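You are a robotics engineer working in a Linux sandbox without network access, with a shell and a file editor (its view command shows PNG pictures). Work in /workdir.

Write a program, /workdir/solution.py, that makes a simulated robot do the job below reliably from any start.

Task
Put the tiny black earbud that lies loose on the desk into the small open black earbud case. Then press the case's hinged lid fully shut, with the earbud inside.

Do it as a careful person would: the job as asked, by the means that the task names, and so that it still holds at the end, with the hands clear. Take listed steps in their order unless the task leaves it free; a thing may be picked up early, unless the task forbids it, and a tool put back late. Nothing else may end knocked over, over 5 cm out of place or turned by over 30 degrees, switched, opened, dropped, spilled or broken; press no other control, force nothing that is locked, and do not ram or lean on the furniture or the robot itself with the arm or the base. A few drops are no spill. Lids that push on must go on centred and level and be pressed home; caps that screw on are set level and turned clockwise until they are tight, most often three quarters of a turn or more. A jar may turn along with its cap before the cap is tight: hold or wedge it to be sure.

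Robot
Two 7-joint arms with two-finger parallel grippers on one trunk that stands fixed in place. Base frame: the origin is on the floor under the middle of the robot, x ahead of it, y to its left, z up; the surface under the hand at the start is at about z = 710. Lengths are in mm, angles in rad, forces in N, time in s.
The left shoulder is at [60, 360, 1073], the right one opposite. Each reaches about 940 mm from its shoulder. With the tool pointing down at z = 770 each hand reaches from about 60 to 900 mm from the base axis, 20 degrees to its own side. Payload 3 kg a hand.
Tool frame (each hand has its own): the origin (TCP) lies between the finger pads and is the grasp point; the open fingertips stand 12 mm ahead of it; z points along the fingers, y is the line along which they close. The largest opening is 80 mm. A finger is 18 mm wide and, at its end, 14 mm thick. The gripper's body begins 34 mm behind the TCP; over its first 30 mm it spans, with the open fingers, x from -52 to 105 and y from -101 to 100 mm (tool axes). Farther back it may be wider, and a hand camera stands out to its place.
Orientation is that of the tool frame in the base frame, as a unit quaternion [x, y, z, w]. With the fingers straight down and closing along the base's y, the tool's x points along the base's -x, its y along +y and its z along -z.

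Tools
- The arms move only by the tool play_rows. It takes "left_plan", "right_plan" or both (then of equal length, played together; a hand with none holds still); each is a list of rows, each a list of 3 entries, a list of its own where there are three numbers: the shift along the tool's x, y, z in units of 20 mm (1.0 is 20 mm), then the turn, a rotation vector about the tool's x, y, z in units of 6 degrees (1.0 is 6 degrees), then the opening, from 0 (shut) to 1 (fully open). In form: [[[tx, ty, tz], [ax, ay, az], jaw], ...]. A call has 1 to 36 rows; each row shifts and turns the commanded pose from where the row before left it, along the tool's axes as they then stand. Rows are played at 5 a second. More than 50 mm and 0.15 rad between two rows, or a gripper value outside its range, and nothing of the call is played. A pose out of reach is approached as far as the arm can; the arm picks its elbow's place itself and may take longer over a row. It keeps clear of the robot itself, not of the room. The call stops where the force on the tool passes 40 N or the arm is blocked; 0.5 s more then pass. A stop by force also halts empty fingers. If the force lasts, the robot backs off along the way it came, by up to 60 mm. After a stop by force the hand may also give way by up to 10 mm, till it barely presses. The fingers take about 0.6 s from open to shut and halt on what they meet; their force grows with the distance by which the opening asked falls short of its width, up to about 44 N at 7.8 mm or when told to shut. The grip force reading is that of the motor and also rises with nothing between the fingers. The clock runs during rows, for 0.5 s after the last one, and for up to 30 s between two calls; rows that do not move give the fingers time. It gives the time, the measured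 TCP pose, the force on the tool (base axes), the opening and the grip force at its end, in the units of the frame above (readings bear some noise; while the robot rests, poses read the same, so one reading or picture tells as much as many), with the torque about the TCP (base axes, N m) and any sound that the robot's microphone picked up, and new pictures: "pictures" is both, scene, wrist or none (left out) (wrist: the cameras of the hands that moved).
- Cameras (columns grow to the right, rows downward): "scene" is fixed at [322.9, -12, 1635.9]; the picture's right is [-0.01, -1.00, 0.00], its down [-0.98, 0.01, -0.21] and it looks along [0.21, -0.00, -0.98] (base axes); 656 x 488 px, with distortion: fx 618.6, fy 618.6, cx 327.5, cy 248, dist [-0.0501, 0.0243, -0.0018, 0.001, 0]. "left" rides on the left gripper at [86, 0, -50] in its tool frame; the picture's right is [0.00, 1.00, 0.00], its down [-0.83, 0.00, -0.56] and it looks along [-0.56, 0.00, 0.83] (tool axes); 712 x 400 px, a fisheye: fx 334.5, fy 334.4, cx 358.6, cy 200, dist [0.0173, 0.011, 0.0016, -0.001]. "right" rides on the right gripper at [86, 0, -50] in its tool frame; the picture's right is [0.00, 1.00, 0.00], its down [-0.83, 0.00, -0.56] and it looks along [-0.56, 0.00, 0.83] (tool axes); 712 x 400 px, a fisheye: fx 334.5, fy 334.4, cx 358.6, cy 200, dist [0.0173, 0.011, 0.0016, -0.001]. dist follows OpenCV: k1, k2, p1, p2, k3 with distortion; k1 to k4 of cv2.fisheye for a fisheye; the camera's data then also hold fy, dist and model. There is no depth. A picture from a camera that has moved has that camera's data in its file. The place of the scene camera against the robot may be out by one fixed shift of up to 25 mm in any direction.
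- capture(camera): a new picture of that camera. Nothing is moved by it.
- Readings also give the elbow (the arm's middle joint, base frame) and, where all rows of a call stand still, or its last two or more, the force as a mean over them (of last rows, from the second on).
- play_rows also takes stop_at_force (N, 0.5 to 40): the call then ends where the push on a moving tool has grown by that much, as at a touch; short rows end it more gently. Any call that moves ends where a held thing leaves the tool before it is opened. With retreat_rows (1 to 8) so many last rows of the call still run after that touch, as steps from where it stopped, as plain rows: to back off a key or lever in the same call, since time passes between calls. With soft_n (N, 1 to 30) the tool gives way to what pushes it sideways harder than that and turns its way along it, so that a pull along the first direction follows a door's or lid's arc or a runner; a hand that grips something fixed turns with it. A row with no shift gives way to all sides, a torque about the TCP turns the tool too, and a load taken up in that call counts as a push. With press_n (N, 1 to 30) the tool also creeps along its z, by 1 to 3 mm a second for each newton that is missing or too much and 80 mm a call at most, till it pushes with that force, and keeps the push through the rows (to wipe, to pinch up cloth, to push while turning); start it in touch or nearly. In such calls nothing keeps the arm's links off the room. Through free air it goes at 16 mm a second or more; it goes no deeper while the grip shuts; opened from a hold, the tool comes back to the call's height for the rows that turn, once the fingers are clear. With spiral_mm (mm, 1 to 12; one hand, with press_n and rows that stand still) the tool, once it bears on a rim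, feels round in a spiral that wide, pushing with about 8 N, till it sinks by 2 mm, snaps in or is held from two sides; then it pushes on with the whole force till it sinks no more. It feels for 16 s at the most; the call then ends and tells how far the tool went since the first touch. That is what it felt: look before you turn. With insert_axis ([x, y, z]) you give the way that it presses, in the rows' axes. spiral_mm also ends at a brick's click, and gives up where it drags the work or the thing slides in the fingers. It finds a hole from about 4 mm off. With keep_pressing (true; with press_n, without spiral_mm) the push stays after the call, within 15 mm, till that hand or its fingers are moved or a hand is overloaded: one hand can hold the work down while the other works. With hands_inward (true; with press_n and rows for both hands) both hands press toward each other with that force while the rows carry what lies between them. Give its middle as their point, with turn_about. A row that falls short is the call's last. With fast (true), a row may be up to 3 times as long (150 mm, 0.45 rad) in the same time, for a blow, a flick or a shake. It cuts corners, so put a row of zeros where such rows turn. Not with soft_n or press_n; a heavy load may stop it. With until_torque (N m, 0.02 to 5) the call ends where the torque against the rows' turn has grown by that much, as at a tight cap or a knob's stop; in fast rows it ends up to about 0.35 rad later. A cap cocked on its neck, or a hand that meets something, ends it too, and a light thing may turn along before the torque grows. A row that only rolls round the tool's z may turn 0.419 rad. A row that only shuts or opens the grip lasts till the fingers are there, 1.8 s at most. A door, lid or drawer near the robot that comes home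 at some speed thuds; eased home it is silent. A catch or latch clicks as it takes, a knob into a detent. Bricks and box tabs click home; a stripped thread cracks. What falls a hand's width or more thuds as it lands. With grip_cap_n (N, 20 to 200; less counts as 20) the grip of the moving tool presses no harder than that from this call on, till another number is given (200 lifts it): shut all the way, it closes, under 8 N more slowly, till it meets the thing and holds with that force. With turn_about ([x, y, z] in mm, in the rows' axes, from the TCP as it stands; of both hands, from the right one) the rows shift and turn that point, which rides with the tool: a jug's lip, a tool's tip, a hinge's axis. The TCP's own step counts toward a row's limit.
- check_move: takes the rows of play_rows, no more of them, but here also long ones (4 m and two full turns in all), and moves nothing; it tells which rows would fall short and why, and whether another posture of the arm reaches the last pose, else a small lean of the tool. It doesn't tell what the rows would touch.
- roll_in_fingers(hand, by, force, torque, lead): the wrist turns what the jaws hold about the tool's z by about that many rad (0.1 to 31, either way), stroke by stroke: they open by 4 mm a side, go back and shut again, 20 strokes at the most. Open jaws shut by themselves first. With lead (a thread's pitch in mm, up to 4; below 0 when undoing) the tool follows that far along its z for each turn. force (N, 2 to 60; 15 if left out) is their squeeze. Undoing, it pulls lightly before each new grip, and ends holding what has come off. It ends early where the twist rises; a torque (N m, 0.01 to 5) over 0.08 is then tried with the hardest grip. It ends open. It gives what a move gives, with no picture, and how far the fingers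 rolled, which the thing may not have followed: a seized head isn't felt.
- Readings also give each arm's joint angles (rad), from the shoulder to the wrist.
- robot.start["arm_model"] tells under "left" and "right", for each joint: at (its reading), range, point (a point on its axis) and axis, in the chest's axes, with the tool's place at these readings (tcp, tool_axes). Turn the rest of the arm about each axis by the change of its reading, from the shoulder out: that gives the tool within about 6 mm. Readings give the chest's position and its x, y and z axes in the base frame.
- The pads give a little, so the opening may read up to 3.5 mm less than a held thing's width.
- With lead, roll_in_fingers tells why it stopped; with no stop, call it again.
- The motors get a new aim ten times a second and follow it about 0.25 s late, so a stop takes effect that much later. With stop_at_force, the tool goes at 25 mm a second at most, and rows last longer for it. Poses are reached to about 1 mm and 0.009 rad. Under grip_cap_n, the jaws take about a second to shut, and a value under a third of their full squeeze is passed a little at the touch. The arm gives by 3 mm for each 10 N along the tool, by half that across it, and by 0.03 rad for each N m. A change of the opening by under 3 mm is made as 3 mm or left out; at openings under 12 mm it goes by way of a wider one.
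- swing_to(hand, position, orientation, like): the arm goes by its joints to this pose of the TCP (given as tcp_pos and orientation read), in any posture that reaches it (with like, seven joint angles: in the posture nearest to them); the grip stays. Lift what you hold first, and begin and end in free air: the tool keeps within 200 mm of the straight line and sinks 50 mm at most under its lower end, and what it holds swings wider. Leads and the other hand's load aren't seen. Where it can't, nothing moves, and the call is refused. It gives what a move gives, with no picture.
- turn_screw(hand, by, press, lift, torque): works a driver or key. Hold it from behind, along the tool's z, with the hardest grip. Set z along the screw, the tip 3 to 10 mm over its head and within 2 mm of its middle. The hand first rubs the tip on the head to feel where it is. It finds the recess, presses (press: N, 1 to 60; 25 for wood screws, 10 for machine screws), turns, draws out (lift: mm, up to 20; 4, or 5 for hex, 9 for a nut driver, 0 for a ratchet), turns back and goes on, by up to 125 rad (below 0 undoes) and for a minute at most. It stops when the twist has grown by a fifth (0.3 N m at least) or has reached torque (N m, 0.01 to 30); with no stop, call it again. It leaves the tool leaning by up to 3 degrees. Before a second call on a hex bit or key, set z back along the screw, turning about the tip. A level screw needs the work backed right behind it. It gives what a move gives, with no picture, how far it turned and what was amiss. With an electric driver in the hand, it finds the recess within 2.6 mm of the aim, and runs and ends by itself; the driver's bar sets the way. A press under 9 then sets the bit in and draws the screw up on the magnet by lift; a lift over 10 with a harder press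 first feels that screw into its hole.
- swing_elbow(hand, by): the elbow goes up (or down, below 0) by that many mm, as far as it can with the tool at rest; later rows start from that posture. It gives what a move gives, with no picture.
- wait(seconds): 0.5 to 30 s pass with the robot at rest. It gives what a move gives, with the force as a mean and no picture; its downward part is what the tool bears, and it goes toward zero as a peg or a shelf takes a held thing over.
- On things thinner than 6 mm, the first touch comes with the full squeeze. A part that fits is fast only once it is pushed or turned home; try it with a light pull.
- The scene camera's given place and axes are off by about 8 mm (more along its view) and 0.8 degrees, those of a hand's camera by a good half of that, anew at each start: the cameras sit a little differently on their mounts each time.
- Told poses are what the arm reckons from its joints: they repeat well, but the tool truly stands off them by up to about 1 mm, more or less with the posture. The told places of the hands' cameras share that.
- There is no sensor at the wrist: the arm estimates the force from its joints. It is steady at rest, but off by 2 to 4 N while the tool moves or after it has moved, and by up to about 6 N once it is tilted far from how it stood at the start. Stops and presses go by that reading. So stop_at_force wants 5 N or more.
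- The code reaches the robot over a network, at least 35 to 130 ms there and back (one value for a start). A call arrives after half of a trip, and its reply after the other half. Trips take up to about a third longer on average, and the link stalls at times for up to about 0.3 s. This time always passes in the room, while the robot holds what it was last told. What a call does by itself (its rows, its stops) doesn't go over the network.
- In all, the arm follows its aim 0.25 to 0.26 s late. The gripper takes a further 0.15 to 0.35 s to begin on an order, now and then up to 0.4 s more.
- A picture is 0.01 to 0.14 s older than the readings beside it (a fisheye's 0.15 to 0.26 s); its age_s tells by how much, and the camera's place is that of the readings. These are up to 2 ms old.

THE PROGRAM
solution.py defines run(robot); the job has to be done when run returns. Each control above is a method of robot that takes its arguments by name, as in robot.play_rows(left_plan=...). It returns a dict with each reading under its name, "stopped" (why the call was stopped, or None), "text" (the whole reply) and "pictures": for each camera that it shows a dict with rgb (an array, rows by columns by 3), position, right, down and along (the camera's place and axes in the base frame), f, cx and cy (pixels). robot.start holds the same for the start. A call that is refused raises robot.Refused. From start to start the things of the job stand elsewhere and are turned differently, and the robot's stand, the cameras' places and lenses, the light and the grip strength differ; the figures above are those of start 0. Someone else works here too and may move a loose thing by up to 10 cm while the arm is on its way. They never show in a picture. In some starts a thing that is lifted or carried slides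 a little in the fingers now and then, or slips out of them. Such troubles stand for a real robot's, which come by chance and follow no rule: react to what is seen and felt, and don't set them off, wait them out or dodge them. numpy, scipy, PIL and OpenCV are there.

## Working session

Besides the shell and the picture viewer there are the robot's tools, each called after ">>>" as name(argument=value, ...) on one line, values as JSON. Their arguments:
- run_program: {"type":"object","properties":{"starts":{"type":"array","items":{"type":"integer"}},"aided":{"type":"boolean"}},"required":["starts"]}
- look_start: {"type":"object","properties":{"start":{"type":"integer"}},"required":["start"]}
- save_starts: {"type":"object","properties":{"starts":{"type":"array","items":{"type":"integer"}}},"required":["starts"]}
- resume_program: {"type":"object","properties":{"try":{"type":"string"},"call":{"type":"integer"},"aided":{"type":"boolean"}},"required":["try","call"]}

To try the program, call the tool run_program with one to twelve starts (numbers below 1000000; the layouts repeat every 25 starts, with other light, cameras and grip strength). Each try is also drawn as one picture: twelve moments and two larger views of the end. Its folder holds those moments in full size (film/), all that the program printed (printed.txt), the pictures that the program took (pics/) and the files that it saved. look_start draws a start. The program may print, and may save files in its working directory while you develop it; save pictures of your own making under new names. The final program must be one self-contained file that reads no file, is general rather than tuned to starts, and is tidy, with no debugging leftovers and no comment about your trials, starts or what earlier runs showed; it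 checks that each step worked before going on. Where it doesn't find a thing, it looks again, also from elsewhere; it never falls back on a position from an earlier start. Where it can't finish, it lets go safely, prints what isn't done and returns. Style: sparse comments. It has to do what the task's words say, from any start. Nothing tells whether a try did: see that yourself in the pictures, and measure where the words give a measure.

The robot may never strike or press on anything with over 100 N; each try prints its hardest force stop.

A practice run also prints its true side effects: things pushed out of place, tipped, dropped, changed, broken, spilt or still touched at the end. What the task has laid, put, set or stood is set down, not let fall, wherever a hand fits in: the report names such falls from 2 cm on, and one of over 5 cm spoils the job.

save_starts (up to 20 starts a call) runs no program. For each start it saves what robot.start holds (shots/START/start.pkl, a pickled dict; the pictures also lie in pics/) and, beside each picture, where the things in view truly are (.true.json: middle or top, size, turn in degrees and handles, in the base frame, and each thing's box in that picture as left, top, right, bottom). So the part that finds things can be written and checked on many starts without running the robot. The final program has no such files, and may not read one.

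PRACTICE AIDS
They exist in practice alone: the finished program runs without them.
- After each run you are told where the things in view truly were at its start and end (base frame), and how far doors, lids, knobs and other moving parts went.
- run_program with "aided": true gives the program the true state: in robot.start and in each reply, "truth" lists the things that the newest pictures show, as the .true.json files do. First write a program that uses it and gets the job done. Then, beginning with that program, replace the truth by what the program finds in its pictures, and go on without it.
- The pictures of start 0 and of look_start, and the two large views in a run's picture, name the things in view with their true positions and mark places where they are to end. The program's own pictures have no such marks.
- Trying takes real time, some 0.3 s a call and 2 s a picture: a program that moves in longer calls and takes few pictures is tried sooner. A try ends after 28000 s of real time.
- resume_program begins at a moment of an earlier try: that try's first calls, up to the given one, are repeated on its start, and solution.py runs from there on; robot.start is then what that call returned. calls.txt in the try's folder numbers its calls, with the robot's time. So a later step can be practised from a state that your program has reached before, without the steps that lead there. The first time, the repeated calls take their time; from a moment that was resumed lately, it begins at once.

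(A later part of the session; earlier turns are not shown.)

```bash
cd /workdir; cat src/b_vision.py
```

```text
# ---------------------------------------------------------------- what things look like

def slab(half, corner, levels):
    """The corners of a rounded box, from pairs of height and inset."""
    angle = (np.arange(4)[:, None] * 90 + np.linspace(0, 90, 7)).ravel()
    middle = np.repeat([[1, 1], [-1, 1], [-1, -1], [1, -1]], 7, 0) * (np.array(half) - corner)
    return np.vstack([np.c_[middle + (corner - inset) * heading(angle), np.full(28, z)] for z, inset in levels])


CASE_BODY = slab(CASE_HALF, CASE_CORNER, [(0, 3), (4.3, 0), (18.4, 0), (CASE_RIM, 0.5)])
CASE_LID = slab(CASE_HALF, CASE_CORNER, [(22.7, 1.5), (23.7, 0), (30.2, 0), (32.65, 3.1)])
BUD_BODY = slab([8.55, 7.05], 5.7, [(0, 1.5), (2, 0), (8, 0), (10, 1.5)])
BUD_TIP = slab([3.8, 3.8], 3.8, [(6.5, 3), (7.5, 1.1), (10.2, 0), (12.9, 1.1), (13.9, 3)]) + [6, 4.1, 0]


def case_parts(case):
    return [to_world(part, case) for part in (CASE_BODY, (CASE_LID - HINGE) @ turn("x", case[4]) + HINGE)]


def bud_parts(bud):
    return [to_world(part, bud) for part in (BUD_BODY, BUD_TIP)]


def silhouette(parts, step, view, place):
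    """The outline of a thing made of convex parts: its points, as a function of the place, and their normals."""
    offsets = [part - view.eye() for part in parts(place)]
    sight = np.vstack(offsets).mean(0)
    right = unit(np.cross(sight, view.axes[1]))
    frame = np.array([right, np.cross(unit(sight), right)])
    flats = [(part @ frame.T * (sight @ sight / np.maximum(part @ sight, 1))[:, None]) for part in offsets]
    hulls = [spatial.ConvexHull(flat) for flat in flats]
    picks, first, weights, normals = np.eye(sum(map(len, flats))), 0, [], []
    for flat, hull in zip(flats, hulls):
        a, b = hull.vertices, np.roll(hull.vertices, -1)
        sides = flat[b] - flat[a]
        marks = np.r_[0, np.cumsum(np.linalg.norm(sides, axis=1))]
        side, share = np.divmod(np.interp(np.linspace(0, marks[-1], int(min(marks[-1] / step, 200)), endpoint=False),
                                          marks, range(len(marks))), 1)
        side, share = side.astype(int), share[:, None]
        points, outward = flat[a[side]] + share * sides[side], unit(sides[side, ::-1] * [1, -1])
        bare = np.all([((points + way * outward) @ other.equations[:, :2].T + other.equations[:, 2]).max(1) > 0
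                       for other in hulls if other is not hull for way in (0.3, 1.8)], 0)
        weights.append((picks[first + a[side]] * (1 - share) + picks[first + b[side]] * share)[bare])
        normals.append(outward[bare] @ frame)
        first += len(flat)
    weights = np.vstack(weights)
    return lambda moved: weights @ np.vstack(parts(moved)), np.vstack(normals)


case_outline = functools.partial(silhouette, case_parts, 2.5)
bud_outline = functools.partial(silhouette, bud_parts, 1.2)


def straight(edges):
    """Points and normals along edges given as (start, end, normal, number of points)."""
    return (np.vstack([np.linspace(a, b, count) for a, b, _, count in edges]),
            np.vstack([np.tile(normal, (count, 1)) for *_, normal, count in edges]))


MAT_EDGES = [((14, 0, MAT), (Room.MAT_DEPTH - 14, 0, MAT), (0, 1, 0), 50),
             ((0, -14, MAT), (0, -130, MAT), (-1, 0, 0), 20),
             ((Room.MAT_DEPTH, -14, MAT), (Room.MAT_DEPTH, -100, MAT), (1, 0, 0), 20)]
DESK_EDGES = [((Room.FRONT, 10, 0), (Room.FRONT, 270, 0), (1, 0, 0), 50),
              ((80, Room.LEFT, 0), (330, Room.LEFT, 0), (0, -1, 0), 15)]
PAD_EDGES = [((8.75, 9.5, -3), (8.75, 9.5, 9), (0, 1, 0), 10),
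             ((8.75, 3.5, 10.2), (8.75, 8, 10.2), (0, 0, 1), 6),
             ((-8.75, 3.5, -5.3), (-8.75, 7, -5.3), (-1, 0, 0), 4)]


def flat_outline(edges, view, corner):
    points, normals = straight(edges)
    points[:, 2] *= ((to_local(view.eye(), corner) - points) * normals).sum(1) < 0
    return functools.partial(to_world, points), normals @ turn("z", corner[3]).T


mat_outline = functools.partial(flat_outline, MAT_EDGES)
desk_outline = functools.partial(flat_outline, MAT_EDGES + DESK_EDGES)


def pad_outline(view, _=None):
    """The edges of the dark finger pads."""
    points, normals = straight(PAD_EDGES)
    points[:, 1] += view.opening / 2
    points, normals = (np.vstack([part, part * [1, -1, 1]]) @ view.tool.T for part in (points, normals))
    return lambda _=None: points + view.tcp, normals


# ---------------------------------------------------------------- a hand camera's picture

class View:
    """The mount is the camera's error against its given place: a shift and a turn in the tool frame."""

    MOUNT_PLAY = np.array([5, 5, 5, 0.4, 0.4, 0.4])

    def __init__(self, picture, tcp, tool, opening, mount, laden=False):
        self.tcp, self.tool, self.opening, self.mount, self.laden = tcp, tool, opening, mount, laden
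        self.axes = np.array([picture[name] for name in ("right", "down", "along")], float)
        self.focus, self.centre = np.array([picture["f"], picture["fy"]]), np.array([picture["cx"], picture["cy"]])
        self.lens = np.r_[np.array(picture["dist"])[::-1], 1]
        self.grey = cv2.GaussianBlur(np.asarray(picture["rgb"], np.float32)[..., :2].mean(2), (0, 0), 0.7)
        self.shades = np.log(self.grey + 6)
        self.clear = None

    def eye(self, mount=None):
        return self.tcp + self.tool @ (CAMERA + (self.mount if mount is None else mount)[:3])

    def project(self, points, mount=None):
        mount = self.mount if mount is None else mount
        axes = self.axes @ Rotation.from_rotvec(self.tool @ mount[3:], degrees=True).as_matrix().T
        rays = (points - self.eye(mount)) @ axes.T
        radius = np.hypot(rays[..., :1], rays[..., 1:2]) + 1e-9
        angle = np.minimum(np.arctan2(radius, rays[..., 2:]), 1.5)
        return self.centre + self.focus * rays[..., :2] * (angle * np.polyval(self.lens, angle ** 2) / radius)

    def mask(self, room, parts=()):
        """Leave out the pixels that show the lens's rim, the hand, the furniture or these convex parts."""
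        size = self.grey.shape[::-1]
        spread = (np.dstack(np.meshgrid(*(np.arange(2, side, 5) for side in size))) - self.centre) / self.focus
        radius, angles = np.linalg.norm(spread, axis=-1, keepdims=True) + 1e-9, np.linspace(0, 1.5, 50)
        angle = np.interp(radius, angles * np.polyval(self.lens, angles ** 2), angles)
        clear = angle[..., 0] < 1.04
        if room is not None:
            rays = np.dstack([spread / radius * np.sin(angle), np.cos(angle)]) @ self.axes
            far = (self.eye()[2] - DESK) / np.maximum(-rays[..., 2:], 0.2)
            clear &= np.all([room.gap(self.eye() + rays * far * share) > 3 for share in np.linspace(0.05, 1, 36)], 0)
        clear = cv2.resize(clear.astype(np.uint8), size, interpolation=cv2.INTER_NEAREST)
        tip = box_points([-8.75, -1.5, -4.6], [8.75, 14.3, 11], 20)
        link = np.array([(x, y + out, z) for x in (-9, 9) for y in (7, 15) for z, out in ((-4.6, 0), (-24, 16), (-40, 16))])
        hand = [(part + [0, self.opening / 2, 0]) * [1, side, 1] for part in (tip, link) for side in (1, -1)]
        hand += [box_points([-12, -9, -6], [12, 9, 15], 30)] * self.laden
        for part in [*parts, *(part @ self.tool.T + self.tcp for part in hand)]:
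            cv2.fillConvexPoly(clear, cv2.convexHull(self.project(part).astype(np.int32)), 0)
        self.clear = cv2.erode(clear, np.ones((5, 5), np.uint8), borderValue=0) > 0
        return self

    def shows(self, pixels):
        columns, rows = np.moveaxis(np.clip(pixels.round(), 0, np.array(self.grey.shape[::-1]) - 1).astype(int), -1, 0)
        return self.clear[rows, columns]

    def shade(self, points, masked=True):
        """The logarithm of the brightness at the points, NaN where the picture doesn't show them."""
        pixels = self.project(points)
        shades = ndimage.map_coordinates(self.shades, np.moveaxis(pixels, -1, 0)[::-1], order=1, cval=np.nan)
        return np.where(self.shows(pixels), shades, np.nan) if masked else shades

    def scale(self, points):
        """Pixels per mm."""
        return self.focus[0] / np.linalg.norm(points - self.eye(), axis=-1).mean()

    def edges(self, points, normals, reach):
        """The steepest rise in brightness along each normal: its pixel, its direction and whether it is distinct."""
        pixels = self.project(points)
        across = unit(self.project(points + 0.1 * normals) - pixels + 1e-9)
        ways = np.arange(-reach - 1, reach + 1.1, 0.25)
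        lines = pixels[:, None] + ways[:, None] * across[:, None]
        grey = ndimage.map_coordinates(self.grey, np.moveaxis(lines, -1, 0)[::-1], order=1) + 6
        rise = (grey[:, 8:] - grey[:, :-8]) / np.sqrt(grey[:, 8:] + grey[:, :-8])
        best, rows = rise.argmax(1), np.arange(len(points))
        distinct = (best > 0) & (best < rise.shape[1] - 1) & (grey[rows, best + 8] > 1.15 * grey[rows, best])
        return lines[rows, best + 4], across, distinct


# ---------------------------------------------------------------- fitting shapes to pictures

NO_SHIFT = np.zeros((1, 3))


def contrast(view, points, normals, margin, masked=True):
    """For each outline point, from -1 to 1: whether it is dark on its inner side; NaN where it isn't seen."""
    outer, inner = (view.shade(points + side * margin * normals, masked) for side in (1, -1))
    return np.tanh((outer - inner) / 0.4)


def match(views, outline, place, shifts, margin):
    """How well an outline fits the pictures at each shift from the place: 1 at best, less where little is seen."""
    total, seen = np.zeros((2, len(shifts)))
    for view in views:
        points, normals = outline(view, place)
        points = points(place)
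        votes = contrast(view, points + shifts[:, None], normals, max(margin, 1.5 / view.scale(points)))
        total += np.nansum(votes, 1) / len(points)
        seen += np.isfinite(votes).mean(1)
    return total / np.maximum(seen + 0.05, 0.5)


def sweep(views, outline, places, reach, step):
    """The best fits on a grid round each of the places, as (score, place), the best first."""
    ways = np.arange(-reach, reach + 0.1, step)
    shifts = combine(ways, ways, [0])
    scores = [match(views, outline, place, shifts, step) for place in places]
    fits = [(score.max(), np.r_[place[:3] + shifts[score.argmax()], place[3:]]) for score, place in zip(scores, places)]
    return sorted(fits, key=lambda fit: -fit[0])


def refine(views, things, reaches, free_mount=False):
    """Draw outlines onto the edges near them. Each thing is (outline, place, play); returns the places.

    The views share one mount, which may be fitted along with them.
    """
    mount = views[0].mount
    values = np.concatenate([mount, *(place for _, place, _ in things)])
    play = np.concatenate([View.MOUNT_PLAY * free_mount, *(play for *_, play in things)])
    free, prior = play > 0, np.r_[np.zeros(6), values[6:]]
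    cuts = np.cumsum([6, *(len(place) for _, place, _ in things)])[:-1]

    def residuals(guess, targets):
        values[free] = guess
        error, *places = np.split(values, cuts)
        return np.concatenate([(guess - prior[free]) / play[free] / 2, *(
            ((view.project(points(places[number])[used], error) - pixels) * across).sum(1)
            for view, number, points, used, pixels, across in targets)])

    for reach in reaches:
        targets = []
        for view in views:
            for number, ((outline, _, _), place) in enumerate(zip(things, np.split(values, cuts)[1:])):
                points, normals = outline(view, place)
                pixels, across, used = view.edges(points(place), normals, max(reach * view.scale(points(place)), 2))
                used &= view.shows(pixels) | (outline is pad_outline)
                targets.append((view, number, points, used, pixels[used], across[used]))
        values[free] = optimize.least_squares(residuals, values[free], args=(targets,), x_scale=play[free],
                                              loss="cauchy", f_scale=max(reach / 2, 0.5), max_nfev=8).x
        mount[:] = values[:6]
    return np.split(values, cuts)[1:]


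def calibrate(views, room):
    """Fit the camera's mount to the finger pads and the mat; returns the score and the mat's corner."""
    shifts = combine(*[np.arange(-13.2, 13.3, 1.2)] * 3)
    score = -((shifts / View.MOUNT_PLAY[:3]) ** 2).sum(1) / 2
    views[0].mount[:] = 0
    for view in views:
        points, normals = pad_outline(view)
        score += np.nansum(contrast(view, points() - (shifts @ view.tool.T)[:, None], normals, 0.8, masked=False), 1)
    views[0].mount[:3] = shifts[score.argmax()]
    _, corner = sweep([view.mask(room) for view in views], desk_outline, [room.corner], 30, 2)[0]
    things = [(pad_outline, [], []), (mat_outline, corner, [5, 5, 0, 0.3])]
    corner = refine(views, things, (4, 2.5, 1.5, 1), free_mount=True)[1]
    return match(views, desk_outline, corner, NO_SHIFT, 2)[0], corner


def spots(views, room, radius, margin, height):
    """Where something dark of about that size lies on the desk, the likeliest first."""
    ring = circle(1, 0, 16)
    grid = to_world(combine(range(0, 345, 3), range(-150, 390, 3), [height]), room.corner).reshape(115, -1, 3)
    votes = np.concatenate([np.fmin(*np.split(contrast(view, grid[:, :, None] + radius * ring, ring, margin), 2, -1))
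                            for view in views], -1)
    score = np.nansum(votes, -1) / np.maximum(np.isfinite(votes).sum(-1), 8) * (room.gap(grid) > radius / 2)
    score = ndimage.gaussian_filter(score, radius / 9)
    peaks = (score == ndimage.maximum_filter(score, radius // 2 + 3)) & (score > 0.1)
    return [np.r_[spot[:2], room.level(spot)] for spot in grid[peaks][np.argsort(-score[peaks])[:6]]]


def fit(views, outline, seeds, turns, reach, step, play):
    """The best fit at the seeds, turned in any of these ways, as (score, place)."""
    best = 0, None
    for seed in seeds:
        for _, place in sweep(views, outline, [np.r_[seed, way] for way in turns], reach, step)[:5]:
            place, = refine(views, [(outline, place, play)], (2 * step, step, 1, 0.7))
            best = max(best, (match(views, outline, place, NO_SHIFT, 1)[0], place), key=lambda found: found[0])
        if best[0] > 0.8:
            break
    return best


def find_case(views, room):
    seeds = spots([view.mask(room) for view in views], room, 32, 22, 14)[:3]
    return fit(views, case_outline, seeds, combine(range(0, 360, 15), range(0, 101, 20)), 18, 3, [5, 5, 0, 8, 10])


def find_bud(views, room, case):
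    seeds = spots([view.mask(room, case_parts(case)) for view in views], room, 9, 6, 6)
    return fit(views, bud_outline, seeds, range(0, 360, 30), 4, 1, [3, 3, 0, 20])


def slip(view, outline, place):
    """How well a thing fits at about its place, how much better farther off, and the slight shift that suits it."""
    shifts = combine(*[np.arange(-18, 18.1, 0.75)] * 2, [0])
    scores = match([view], outline, place, shifts, 1)
    best = np.argmax(scores - 0.015 * (shifts ** 2).sum(1))
    return scores[best], scores.max() - scores[best], shifts[best]


def glint(view, case):
    """How much the earbud's round grey tip stands out in the dark of the open case."""
    grid = to_world(combine(range(-25, 26), range(-10, 11), [13]), case)
    grid = grid[(case_gap(grid + np.multiply.outer(range(0, 70, 2), unit(view.eye() - grid)), case) > 2).all(0)]
    rings = np.sort(view.shade(grid[:, None] + circle(5.5, 0, 10), masked=False), 1)
    return np.nan_to_num(view.shade(grid, masked=False) - rings[:, -3]).max(initial=0)
```

```bash
cd /workdir; cat src/c_arm.py src/e_job.py
```

```text
# ---------------------------------------------------------------- one arm

class Arm:
    def __init__(self, robot, side):
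        self.robot, self.side = robot, side
        model = robot.start["arm_model"][side]
        chest, origin = np.array(robot.start["chest axes"]), np.array(robot.start["chest position"])
        self.zero, self.limits = np.array(model["at"]), np.array(model["range"])
        self.pivots, self.axes = np.array(model["point"]) @ chest + origin, unit(np.array(model["axis"]) @ chest)
        self.tcp, self.tool = np.array(model["tcp"]) @ chest + origin, (np.array(model["tool_axes"]) @ chest).T
        self.home = np.array([390, 440 if side == "left" else -440, 1080, 0, 0, 80.0])
        self.mount = np.zeros(6)
        self.calibrated = self.squeezing = False
        self.reply = robot.start
        self.pose = np.zeros(6)
        self.resync()

    def read(self, name):
        return np.array(self.reply[f"{self.side}_{name}"], float)

    def measured(self):
        return self.read("tcp_pos"), Rotation.from_quat(self.read("orientation")).as_matrix()

    def resync(self):
        self.aim = position, axes = self.measured()
        yaw = np.degrees(np.arctan2(-axes[0, 1], axes[1, 1]))
        pitch = np.degrees(np.arctan2(axes[2, 0], -axes[2, 2]))
        self.pose = np.r_[position, self.pose[3] + wrap(yaw - self.pose[3]), pitch, self.read("width")]

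    def play(self, poses, hold=0, **options):
        """One row for each pose. Returns what was heard; a stop raises Retry."""
        poses = list(poses) + [poses[-1]] * hold
        heard = ""
        for first in range(0, len(poses), 36):
            rows = []
            for pose in poses[first:first + 36]:
                (position, axes), self.aim, self.pose = self.aim, (pose[:3], tool_axes(pose)), pose
                twist = Rotation.from_matrix(axes.T @ self.aim[1]).as_rotvec(degrees=True)
                jaw = 0.0 if self.squeezing else float(np.clip(pose[5] / 80, 0, 1))
                rows.append([((pose[:3] - position) @ axes / 20).tolist(), (twist / 6).tolist(), jaw])
            try:
                self.reply = self.robot.play_rows(**{f"{self.side}_plan": rows}, **options)
            except self.robot.Refused as refusal:
                self.resync()
                raise Retry(f"a move was refused: {refusal}")
            heard += " ".join(line for line in self.reply["text"].splitlines() if line.startswith("heard"))
            if self.reply["stopped"] or "now the measured one" in self.reply["text"]:
                self.resync()
                raise Retry(f"the arm stopped: {self.reply['stopped']}")
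        return heard

    def move(self, *path, step=8.0, **options):
        poses = []
        for goal in path:
            start = poses[-1] if poses else self.pose
            if span(start, goal) > 0.01 or not poses:
                poses += [*between(np.array([start, goal]), step), goal]
        return self.play(poses, **options)

    def rest(self):
        self.reply = self.robot.wait(seconds=0.5)

    def squeeze(self):
        self.squeezing = True
        self.play([self.pose], hold=9, grip_cap_n=20)
        self.pose = opened(self.pose, self.read("width"))
        return self.pose[5]

    def release(self, opening):
        self.squeezing = False
        self.play([opened(self.pose, opening)], hold=4)

    def unwrapped(self, strokes):
        """The strokes with their yaw in the turn that suits the last joint."""
        way = np.sign(self.axes[6] @ self.tool[:, 2])
        middle = self.pose[3] + way * np.degrees(self.read("joint angles")[6] - self.limits[6].mean())
        strokes = strokes.copy()
        strokes[..., 3] += middle + wrap(strokes[:, :1, 3] - middle) - strokes[:, :1, 3]
        return strokes

    def within_reach(self, poses):
        """A quick test: whether the wrist can lie within an arm's length of the shoulder."""
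        along = tool_axes(poses)[..., 2]
        offset = poses[..., :3] - 207 * along - self.pivots[0]
        ahead = (offset * along).sum(-1)
        return np.hypot(np.linalg.norm(offset - ahead[..., None] * along, axis=-1) - 88, ahead) < 716

    def chain(self, joints):
        axes, shift = np.tile(np.eye(3), (len(joints), 1, 1)), np.zeros((len(joints), 3))
        pivots, hinges = [], []
        for pivot, axis, angle in zip(self.pivots, self.axes, (joints - self.zero).T):
            pivots.append(axes @ pivot + shift)
            hinges.append(axes @ axis)
            axes = axes @ Rotation.from_rotvec(np.outer(angle, axis)).as_matrix()
            shift = pivots[-1] - axes @ pivot
        return axes @ self.tcp + shift, axes @ self.tool, np.array(pivots), np.array(hinges)

    def slack(self, room, path, jump=False):
        """Joint travel (rad) left at each step along paths, moving as the controller does; below 0 where one fails.

        With jump, the way to a path's first pose doesn't count.
        """
        path = np.concatenate([np.broadcast_to(self.pose, path[:1].shape), path])
        joints = np.tile(self.read("joint angles"), (path.shape[1], 1))
        low, high = self.limits.T.copy()
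        low[3] = 0.6  # the arm is stretched out near this elbow angle
        slack = []
        lead = len(between(path[:2], 25)) - 1 if jump else 0
        for poses in between(path, 25):
            for sweep in range(5):
                tcp, axes, pivots, hinges = self.chain(joints)
                twist = Rotation.from_matrix(tool_axes(poses) @ np.swapaxes(axes, 1, 2)).as_rotvec()
                error = np.c_[(poses[:, :3] - tcp) / 1000, twist]
                jacobian = np.concatenate([np.cross(hinges, tcp - pivots) / 1000, hinges], -1).transpose(1, 2, 0)
                square = jacobian @ np.swapaxes(jacobian, 1, 2) + 1e-5 * np.eye(6)
                change = (np.swapaxes(jacobian, 1, 2) @ np.linalg.solve(square, error[..., None]))[..., 0]
                joints = joints + change / np.maximum(np.abs(change).max(1, keepdims=True) / 0.3, 1)
                if sweep and np.mean(np.abs(error).max(1) < 0.02) > 0.9:
                    break
            elbow, wrist, offset = pivots[3], pivots[4], hinges[5] * 78
            links = np.array([wrist, wrist + offset, wrist + offset + 0.25 * (elbow - wrist), (wrist + elbow) / 2, elbow])
            failed = (room.gap(links).min(0) < 68) | (np.abs(error).max(1) > 0.02)
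            slack.append(np.where(failed, -1, np.minimum(joints - low, high - joints).min(1) - 0.1))
        return np.array(slack[lead:])


# ---------------------------------------------------------------- the job

class Job:
    # High above anything that can stand on a desk in front of the robot.
    FIRST_LOOKS = np.array([[420, -150, 1090, 90, 20, 80], [400, -100, 1090, 0, 10, 80], [400, -250, 1090, 45, 10, 80.0]])
    # The spot on the desk, the heading, the distance, the slant and the opening.
    OVERVIEWS = [([120, 110, 0], 0, 400, 14, 44), ([130, 130, 0], 90, 320, 34, 10), ([170, 220, 0], 10, 300, 50, 60),
                 ([260, 120, 0], 60, 260, 30, 60), ([150, -40, 0], 0, 280, 15, 60), ([60, 150, 0], 130, 260, 15, 60)]

    def __init__(self, robot):
        self.robot = robot
        self.arms = [Arm(robot, "right"), Arm(robot, "left")]
        self.room = self.case = self.home = self.bud = self.grip = self.way_back = None
        self.unsure = {"case", "earbud"}
        self.delivered = self.stowed = self.latched = self.cramped = self.shaken = False
        self.false_alarms = 0

    # Getting about

    def planner(self, arm=None, daring=False):
        return Planner(arm or self.arm, self.room, self.case, self.bud, self.grip, daring, wary=bool(self.unsure))

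    def options(self, rank, arm):
        return rank(self.planner(arm)) or [(cost + 100, *rest) for cost, *rest in rank(self.planner(arm, daring=True))]

    def offers(self, rank, extra=lambda arm: 0):
        """Each hand that has strokes for a step, with them, the best first."""
        offers = [(arm, self.options(rank, arm)) for arm in self.arms if arm is self.arm or self.grip is None]
        return sorted((offer for offer in offers if offer[1]),
                      key=lambda offer: offer[1][0][0] + 8 * (offer[0] is not self.arm) + extra(offer[0]))

    def go(self, ranked):
        """Travel to the start of the best stroke that has a route; returns its entry, or None."""
        planner = self.planner()
        for entry in ranked:
            length = span(self.arm.pose, entry[1][0])
            routes = [(0, entry[1][:1])] if length < 12 else []
            for count, fair in ((0, 0), (2500, 1.7), (25000, 4)):
                if not routes or min(route[0] for route in routes) > fair * (length + 60):
                    routes += filter(None, [planner.route(entry[1], count)])
            if routes:
                self.way_back = None
                self.arm.move(*min(routes, key=lambda route: route[0])[1], step=22)
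                return entry
        return None

    def park(self):
        poses = np.array([[[*self.arm.home[:3], yaw, 0, 80]] for yaw in range(0, 360, 45)])
        if not self.go(self.planner().rank(poses, np.abs(wrap(poses[:, 0, 3])) / 10)):
            raise OutOfReach("no safe way to draw the hand back")

    def approach(self, what, thing, rank, offers=None):
        """Hover at the start of a stroke and make sure that the thing is still there; returns the entry's rest."""
        for arm, ranked in self.offers(rank) if offers is None else offers:
            if arm is not self.arm:
                self.park()
                self.arm = arm
                self.calibrate()
                ranked = self.options(rank, arm)
            if entry := self.go(ranked):
                stroke = shifted(entry[1], np.broadcast_to(self.confirm(thing), entry[1][:, :3].shape))
                self.arm.move(stroke[0])
                self.way_back = stroke[0]
                return stroke, *entry[2:]
        raise OutOfReach(f"no safe way to {what}")

    # Looking

    def look(self):
        self.arm.rest()
        picture = self.robot.capture(camera=self.arm.side)["pictures"][self.arm.side]
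        return View(picture, *self.arm.measured(), self.arm.read("width"), self.arm.mount, self.grip is not None)

    def tour(self, outlooks):
        """A view from each of the outlooks that the hand can get to."""
        for *outlook, opening in outlooks:
            if self.go(self.planner().looks(*outlook, opening if self.grip is None else self.grip[1])):
                yield self.look()

    def overviews(self):
        return [(to_world(np.array(spot, float), self.room.corner), yaw + self.room.corner[3], *rest)
                for spot, yaw, *rest in self.OVERVIEWS]

    def find_desk(self):
        for arm in self.arms:
            arm.move(arm.home, step=35)
        views = []
        for pose, yaws in zip(self.FIRST_LOOKS, ([0], [0], range(-24, 25, 3))):
            self.arm.move(pose, step=35)
            views.append(self.look().mask(None))
            score, corner = sweep(views, desk_outline, combine(range(200, 800, 140), (-230, -90, 50), [DESK], yaws), 70, 5)[0]
            if score > 0.65:
                self.room = Room(corner)
                return
        raise Retry("the desk is not in view")

    def calibrate(self):
        if not self.arm.calibrated:
            views = list(itertools.islice(self.tour(self.overviews()), 2))
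            score, corner = calibrate(views, self.room) if views else (0, None)
            if score < 0.6:
                raise Retry("the pictures don't fit the desk")
            if not any(arm.calibrated for arm in self.arms):
                self.room.corner = corner
            self.arm.calibrated = True
            self.search(views)

    def search(self, views):
        if "case" in self.unsure:
            score, case = find_case(views, self.room)
            if score < 0.7:
                return
            case[4] = np.clip(case[4], 0, LID_OPEN)
            if self.case is not None:
                case[3] = self.case[3] + wrap(case[3] - self.case[3], 180 if case[4] < 12 else 360)
            self.case, self.home = case, case.copy() if self.home is None else self.home
            self.unsure.remove("case")
        if "earbud" in self.unsure:
            score, bud = find_bud(views, self.room, self.case)
            if score > 0.75:
                self.bud, self.delivered = bud, False
                self.unsure.remove("earbud")
            elif self.delivered and glint(views[-1], self.case) > 0.3:
                self.stowed = True
                self.unsure.remove("earbud")

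    def survey(self):
        """Look for what may have moved: first where it was, then all over the desk."""
        last, yaw = self.case if "case" in self.unsure or self.bud is None else self.bud, self.arm.pose[3]
        if self.delivered and not self.stowed:
            yaw = self.case[3] + 90 + np.clip(wrap(yaw - self.case[3] - 90), -90, 90)  # not from behind the lid
        near = [] if last is None else [(last[:3], yaw, 190, 17, 60), (last[:3], yaw + 80, 230, 17, 60)]
        for view in self.tour(near + self.overviews()):
            self.search([view])
            if not self.unsure:
                return
        if self.unsure == {"earbud"} and self.delivered:  # it was let go in the case and lies nowhere else
            self.stowed, self.unsure = True, set()
        else:
            raise Retry(f"the {min(self.unsure)} is nowhere to be seen")

    def confirm(self, thing):
        """The slight shift by which the thing's place is corrected."""
        outline, place = (case_outline, self.case) if thing == "case" else (bud_outline, self.bud)
        score, rival, shift = slip(self.look().mask(self.room), outline, place)
        if score < 0.45 - 0.1 * self.false_alarms or rival > 0.17 + 0.1 * self.false_alarms:
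            self.false_alarms += 1
            raise Retry(f"the {thing} is not seen where it was")
        self.false_alarms = 0
        place[:3] += shift
        return shift

    # Handling

    def pull(self, worker):
        """Draw the case into the open, with one finger in it."""
        (_, hook, end, way_out), case = self.approach("draw the case out", "case", lambda planner: planner.pulls(worker, self.home))
        self.arm.move(hook, stop_at_force=10)
        self.way_back = None
        self.arm.move(end, way_out)
        self.case, self.cramped = case, False
        self.unsure.add("case")

    def pick(self, offers):
        (hover, goal), = self.approach("grip the earbud", "earbud", Planner.picks, offers)
        self.arm.move(goal, stop_at_force=10)
        width = self.arm.squeeze()
        if not 9 < width < 23:
            raise Retry("the earbud is not between the fingers")
        self.grip, self.bud = (goal[4], round(width)), None
        self.arm.move(opened(hover, width))

    def fetch(self):
        """Pick the earbud up, once the same hand can get at the case."""
        roomy = {arm: not self.cramped and self.planner(arm).workable(12) for arm in self.arms}
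        offers = self.offers(Planner.picks, lambda arm: 60 * (not roomy[arm]))
        if offers and roomy[offers[0][0]]:
            return self.pick(offers)
        try:
            self.pull(offers[0][0] if offers else self.arm)
        except OutOfReach:
            self.cramped = False
            self.pick([offer for offer in self.offers(Planner.picks) if self.planner(offer[0]).workable(GRAZING)])

    def set_down(self, goal):
        """Lower what is held; to be stopped a little short of the goal is to have arrived."""
        try:
            self.arm.move(goal, stop_at_force=8)
        except Retry:
            if self.arm.pose[2] > goal[2] + 6:
                raise
        width = self.arm.read("width")
        self.arm.release(max(width, goal[5] - 2) + RELEASE)
        return self.arm.pose[5]

    def insert(self):
        (hover, goal), = self.approach("put the earbud in", "case", Planner.inserts)
        self.delivered = True
        opening = self.set_down(goal)
        self.grip, self.unsure = None, {"case", "earbud"}
        self.arm.move(opened(hover, opening))

    def lay_down(self):
        if not (entry := self.go(self.planner().lays())):
            raise OutOfReach("no safe way to lay the earbud down")
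        self.way_back, goal = entry[1]
        opening = self.set_down(goal)
        self.grip, self.bud, self.unsure = None, goal[:4] * [1, 1, 0, 1] + [0, 0, DESK, 0], {"earbud"}
        self.arm.move(opened(self.way_back, opening))

    def deliver(self):
        try:
            self.insert()
        except OutOfReach:
            self.cramped = True
            self.lay_down()

    def feel(self, pose):
        """Come down on a surface expected at this pose; returns how much higher it lies."""
        self.arm.move(raised(pose, 3), step=4, hold=2)
        unloaded = self.arm.read("ft_force")[2]
        for depth in np.arange(0, 5, 0.8):
            self.arm.move(raised(pose, -depth), step=1.5, hold=2)
            rise = self.arm.read("tcp_pos")[2] - pose[2]
            if rise + depth > 1 and self.arm.read("ft_force")[2] - unloaded > 2.5:
                return rise
        raise Retry("the finger did not meet the lid")

    def shut(self):
        stroke, = self.approach("shut the lid", "case", Planner.shuts)
        if self.case[4] > UPRIGHT:
            arc = riding(stroke[0], self.case, LEANING)
            arc = raised(arc, self.feel(arc[0]))
            arc[:, 2] -= np.interp(np.linspace(self.case[4], LEANING, len(arc)), [55, 68, 78], [0.8, 1.5, 2.6])
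            heard = self.arm.move(arc[0], hold=2) + self.arm.move(*arc, step=2)
            self.latched, self.case[4] = "click" in heard, LEANING
        else:
            arc = riding(stroke[0], self.case, 0)
            heard = self.arm.move(raised(arc[0], 3), *raised(arc, -1), raised(arc[-1], -2.5), step=3, hold=2)
            self.latched, self.case[4] = "click" in heard or self.case[4] < 5, 0  # a lid that was home makes no sound
        self.arm.move(stroke[-1])
        self.unsure.add("case")

    def close(self):
        try:
            self.shut()
        except OutOfReach:
            if self.case[4] < 85:
                raise
            self.pull(self.arm)

    def put_back(self):
        (_, grip, *carry, way_out), = self.approach("put the case back", "case", lambda planner: planner.returns(self.home))
        self.arm.move(grip, stop_at_force=10)
        if self.arm.squeeze() < 25:
            raise Retry("the case is not between the fingers")
        self.way_back = None
        self.arm.move(*carry[:-1])
        self.set_down(opened(carry[-1], min(grip[5] - 3, 77)))
        self.case[:4] = np.r_[to_world(to_local(self.case[:3], grip), carry[-1]), self.case[3] + carry[-1][3] - grip[3]]
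        self.unsure.add("case")
        self.arm.move(way_out)

    def recover(self):
        """Let go of anything but a well held earbud, back out, and trust no place."""
        self.shaken, way_back, self.way_back = False, self.way_back, None
        self.unsure.add("case")
        self.arm.rest()
        width = self.arm.read("width")
        if self.arm.squeezing and (self.grip is None or width < 8):
            self.grip = None
            self.arm.release(min(width + 10, 80))
        if self.grip is None and not self.stowed:
            self.unsure.add("earbud")
        if way_back is not None:
            self.arm.move(opened(way_back, self.arm.pose[5]))

    # What comes next

    def left_to_do(self):
        steps = [(not self.stowed, "the earbud is not in the case", self.fetch if self.grip is None else self.deliver),
                 (not self.latched or self.case[4] > 20, "the lid is not shut", self.close),
                 (self.case is not None and stray(self.case, self.home) > 0.86, "the case is out of its place", self.put_back)]
        return [step[1:] for step in steps if step[0]]

    def next_step(self):
        needs = [(self.shaken, self.recover), (self.room is None, self.find_desk),
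                 (not self.arm.calibrated, self.calibrate), (self.unsure, self.survey)]
        return next(iter([step for needed, step in needs if needed] + [step for _, step in self.left_to_do()]), None)

    def work(self):
        patience = 60
        while patience > 0 and (step := self.next_step()):
            patience -= 1
            try:
                step()
            except Retry as trouble:
                print(f"Trying again: {trouble}.")
                patience -= 8 if isinstance(trouble, OutOfReach) else 1
                self.shaken = True

    def leave(self):
        """Set down whatever is held and clear the hand."""
        for _ in range(3):
            try:
                if self.shaken:
                    self.recover()
                if self.grip is not None:
                    self.lay_down()
                return self.room and self.park()
            except Retry:
                self.shaken = True
        print("Not done: the hand is not drawn back.")


def run(robot):
    job = Job(robot)
    job.work()
    job.leave()
    lacking = [text for text, _ in job.left_to_do()]
    print(f"Not done: {'; '.join(lacking)}." if lacking else "Done: the earbud is in the case and the lid is shut.")
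```

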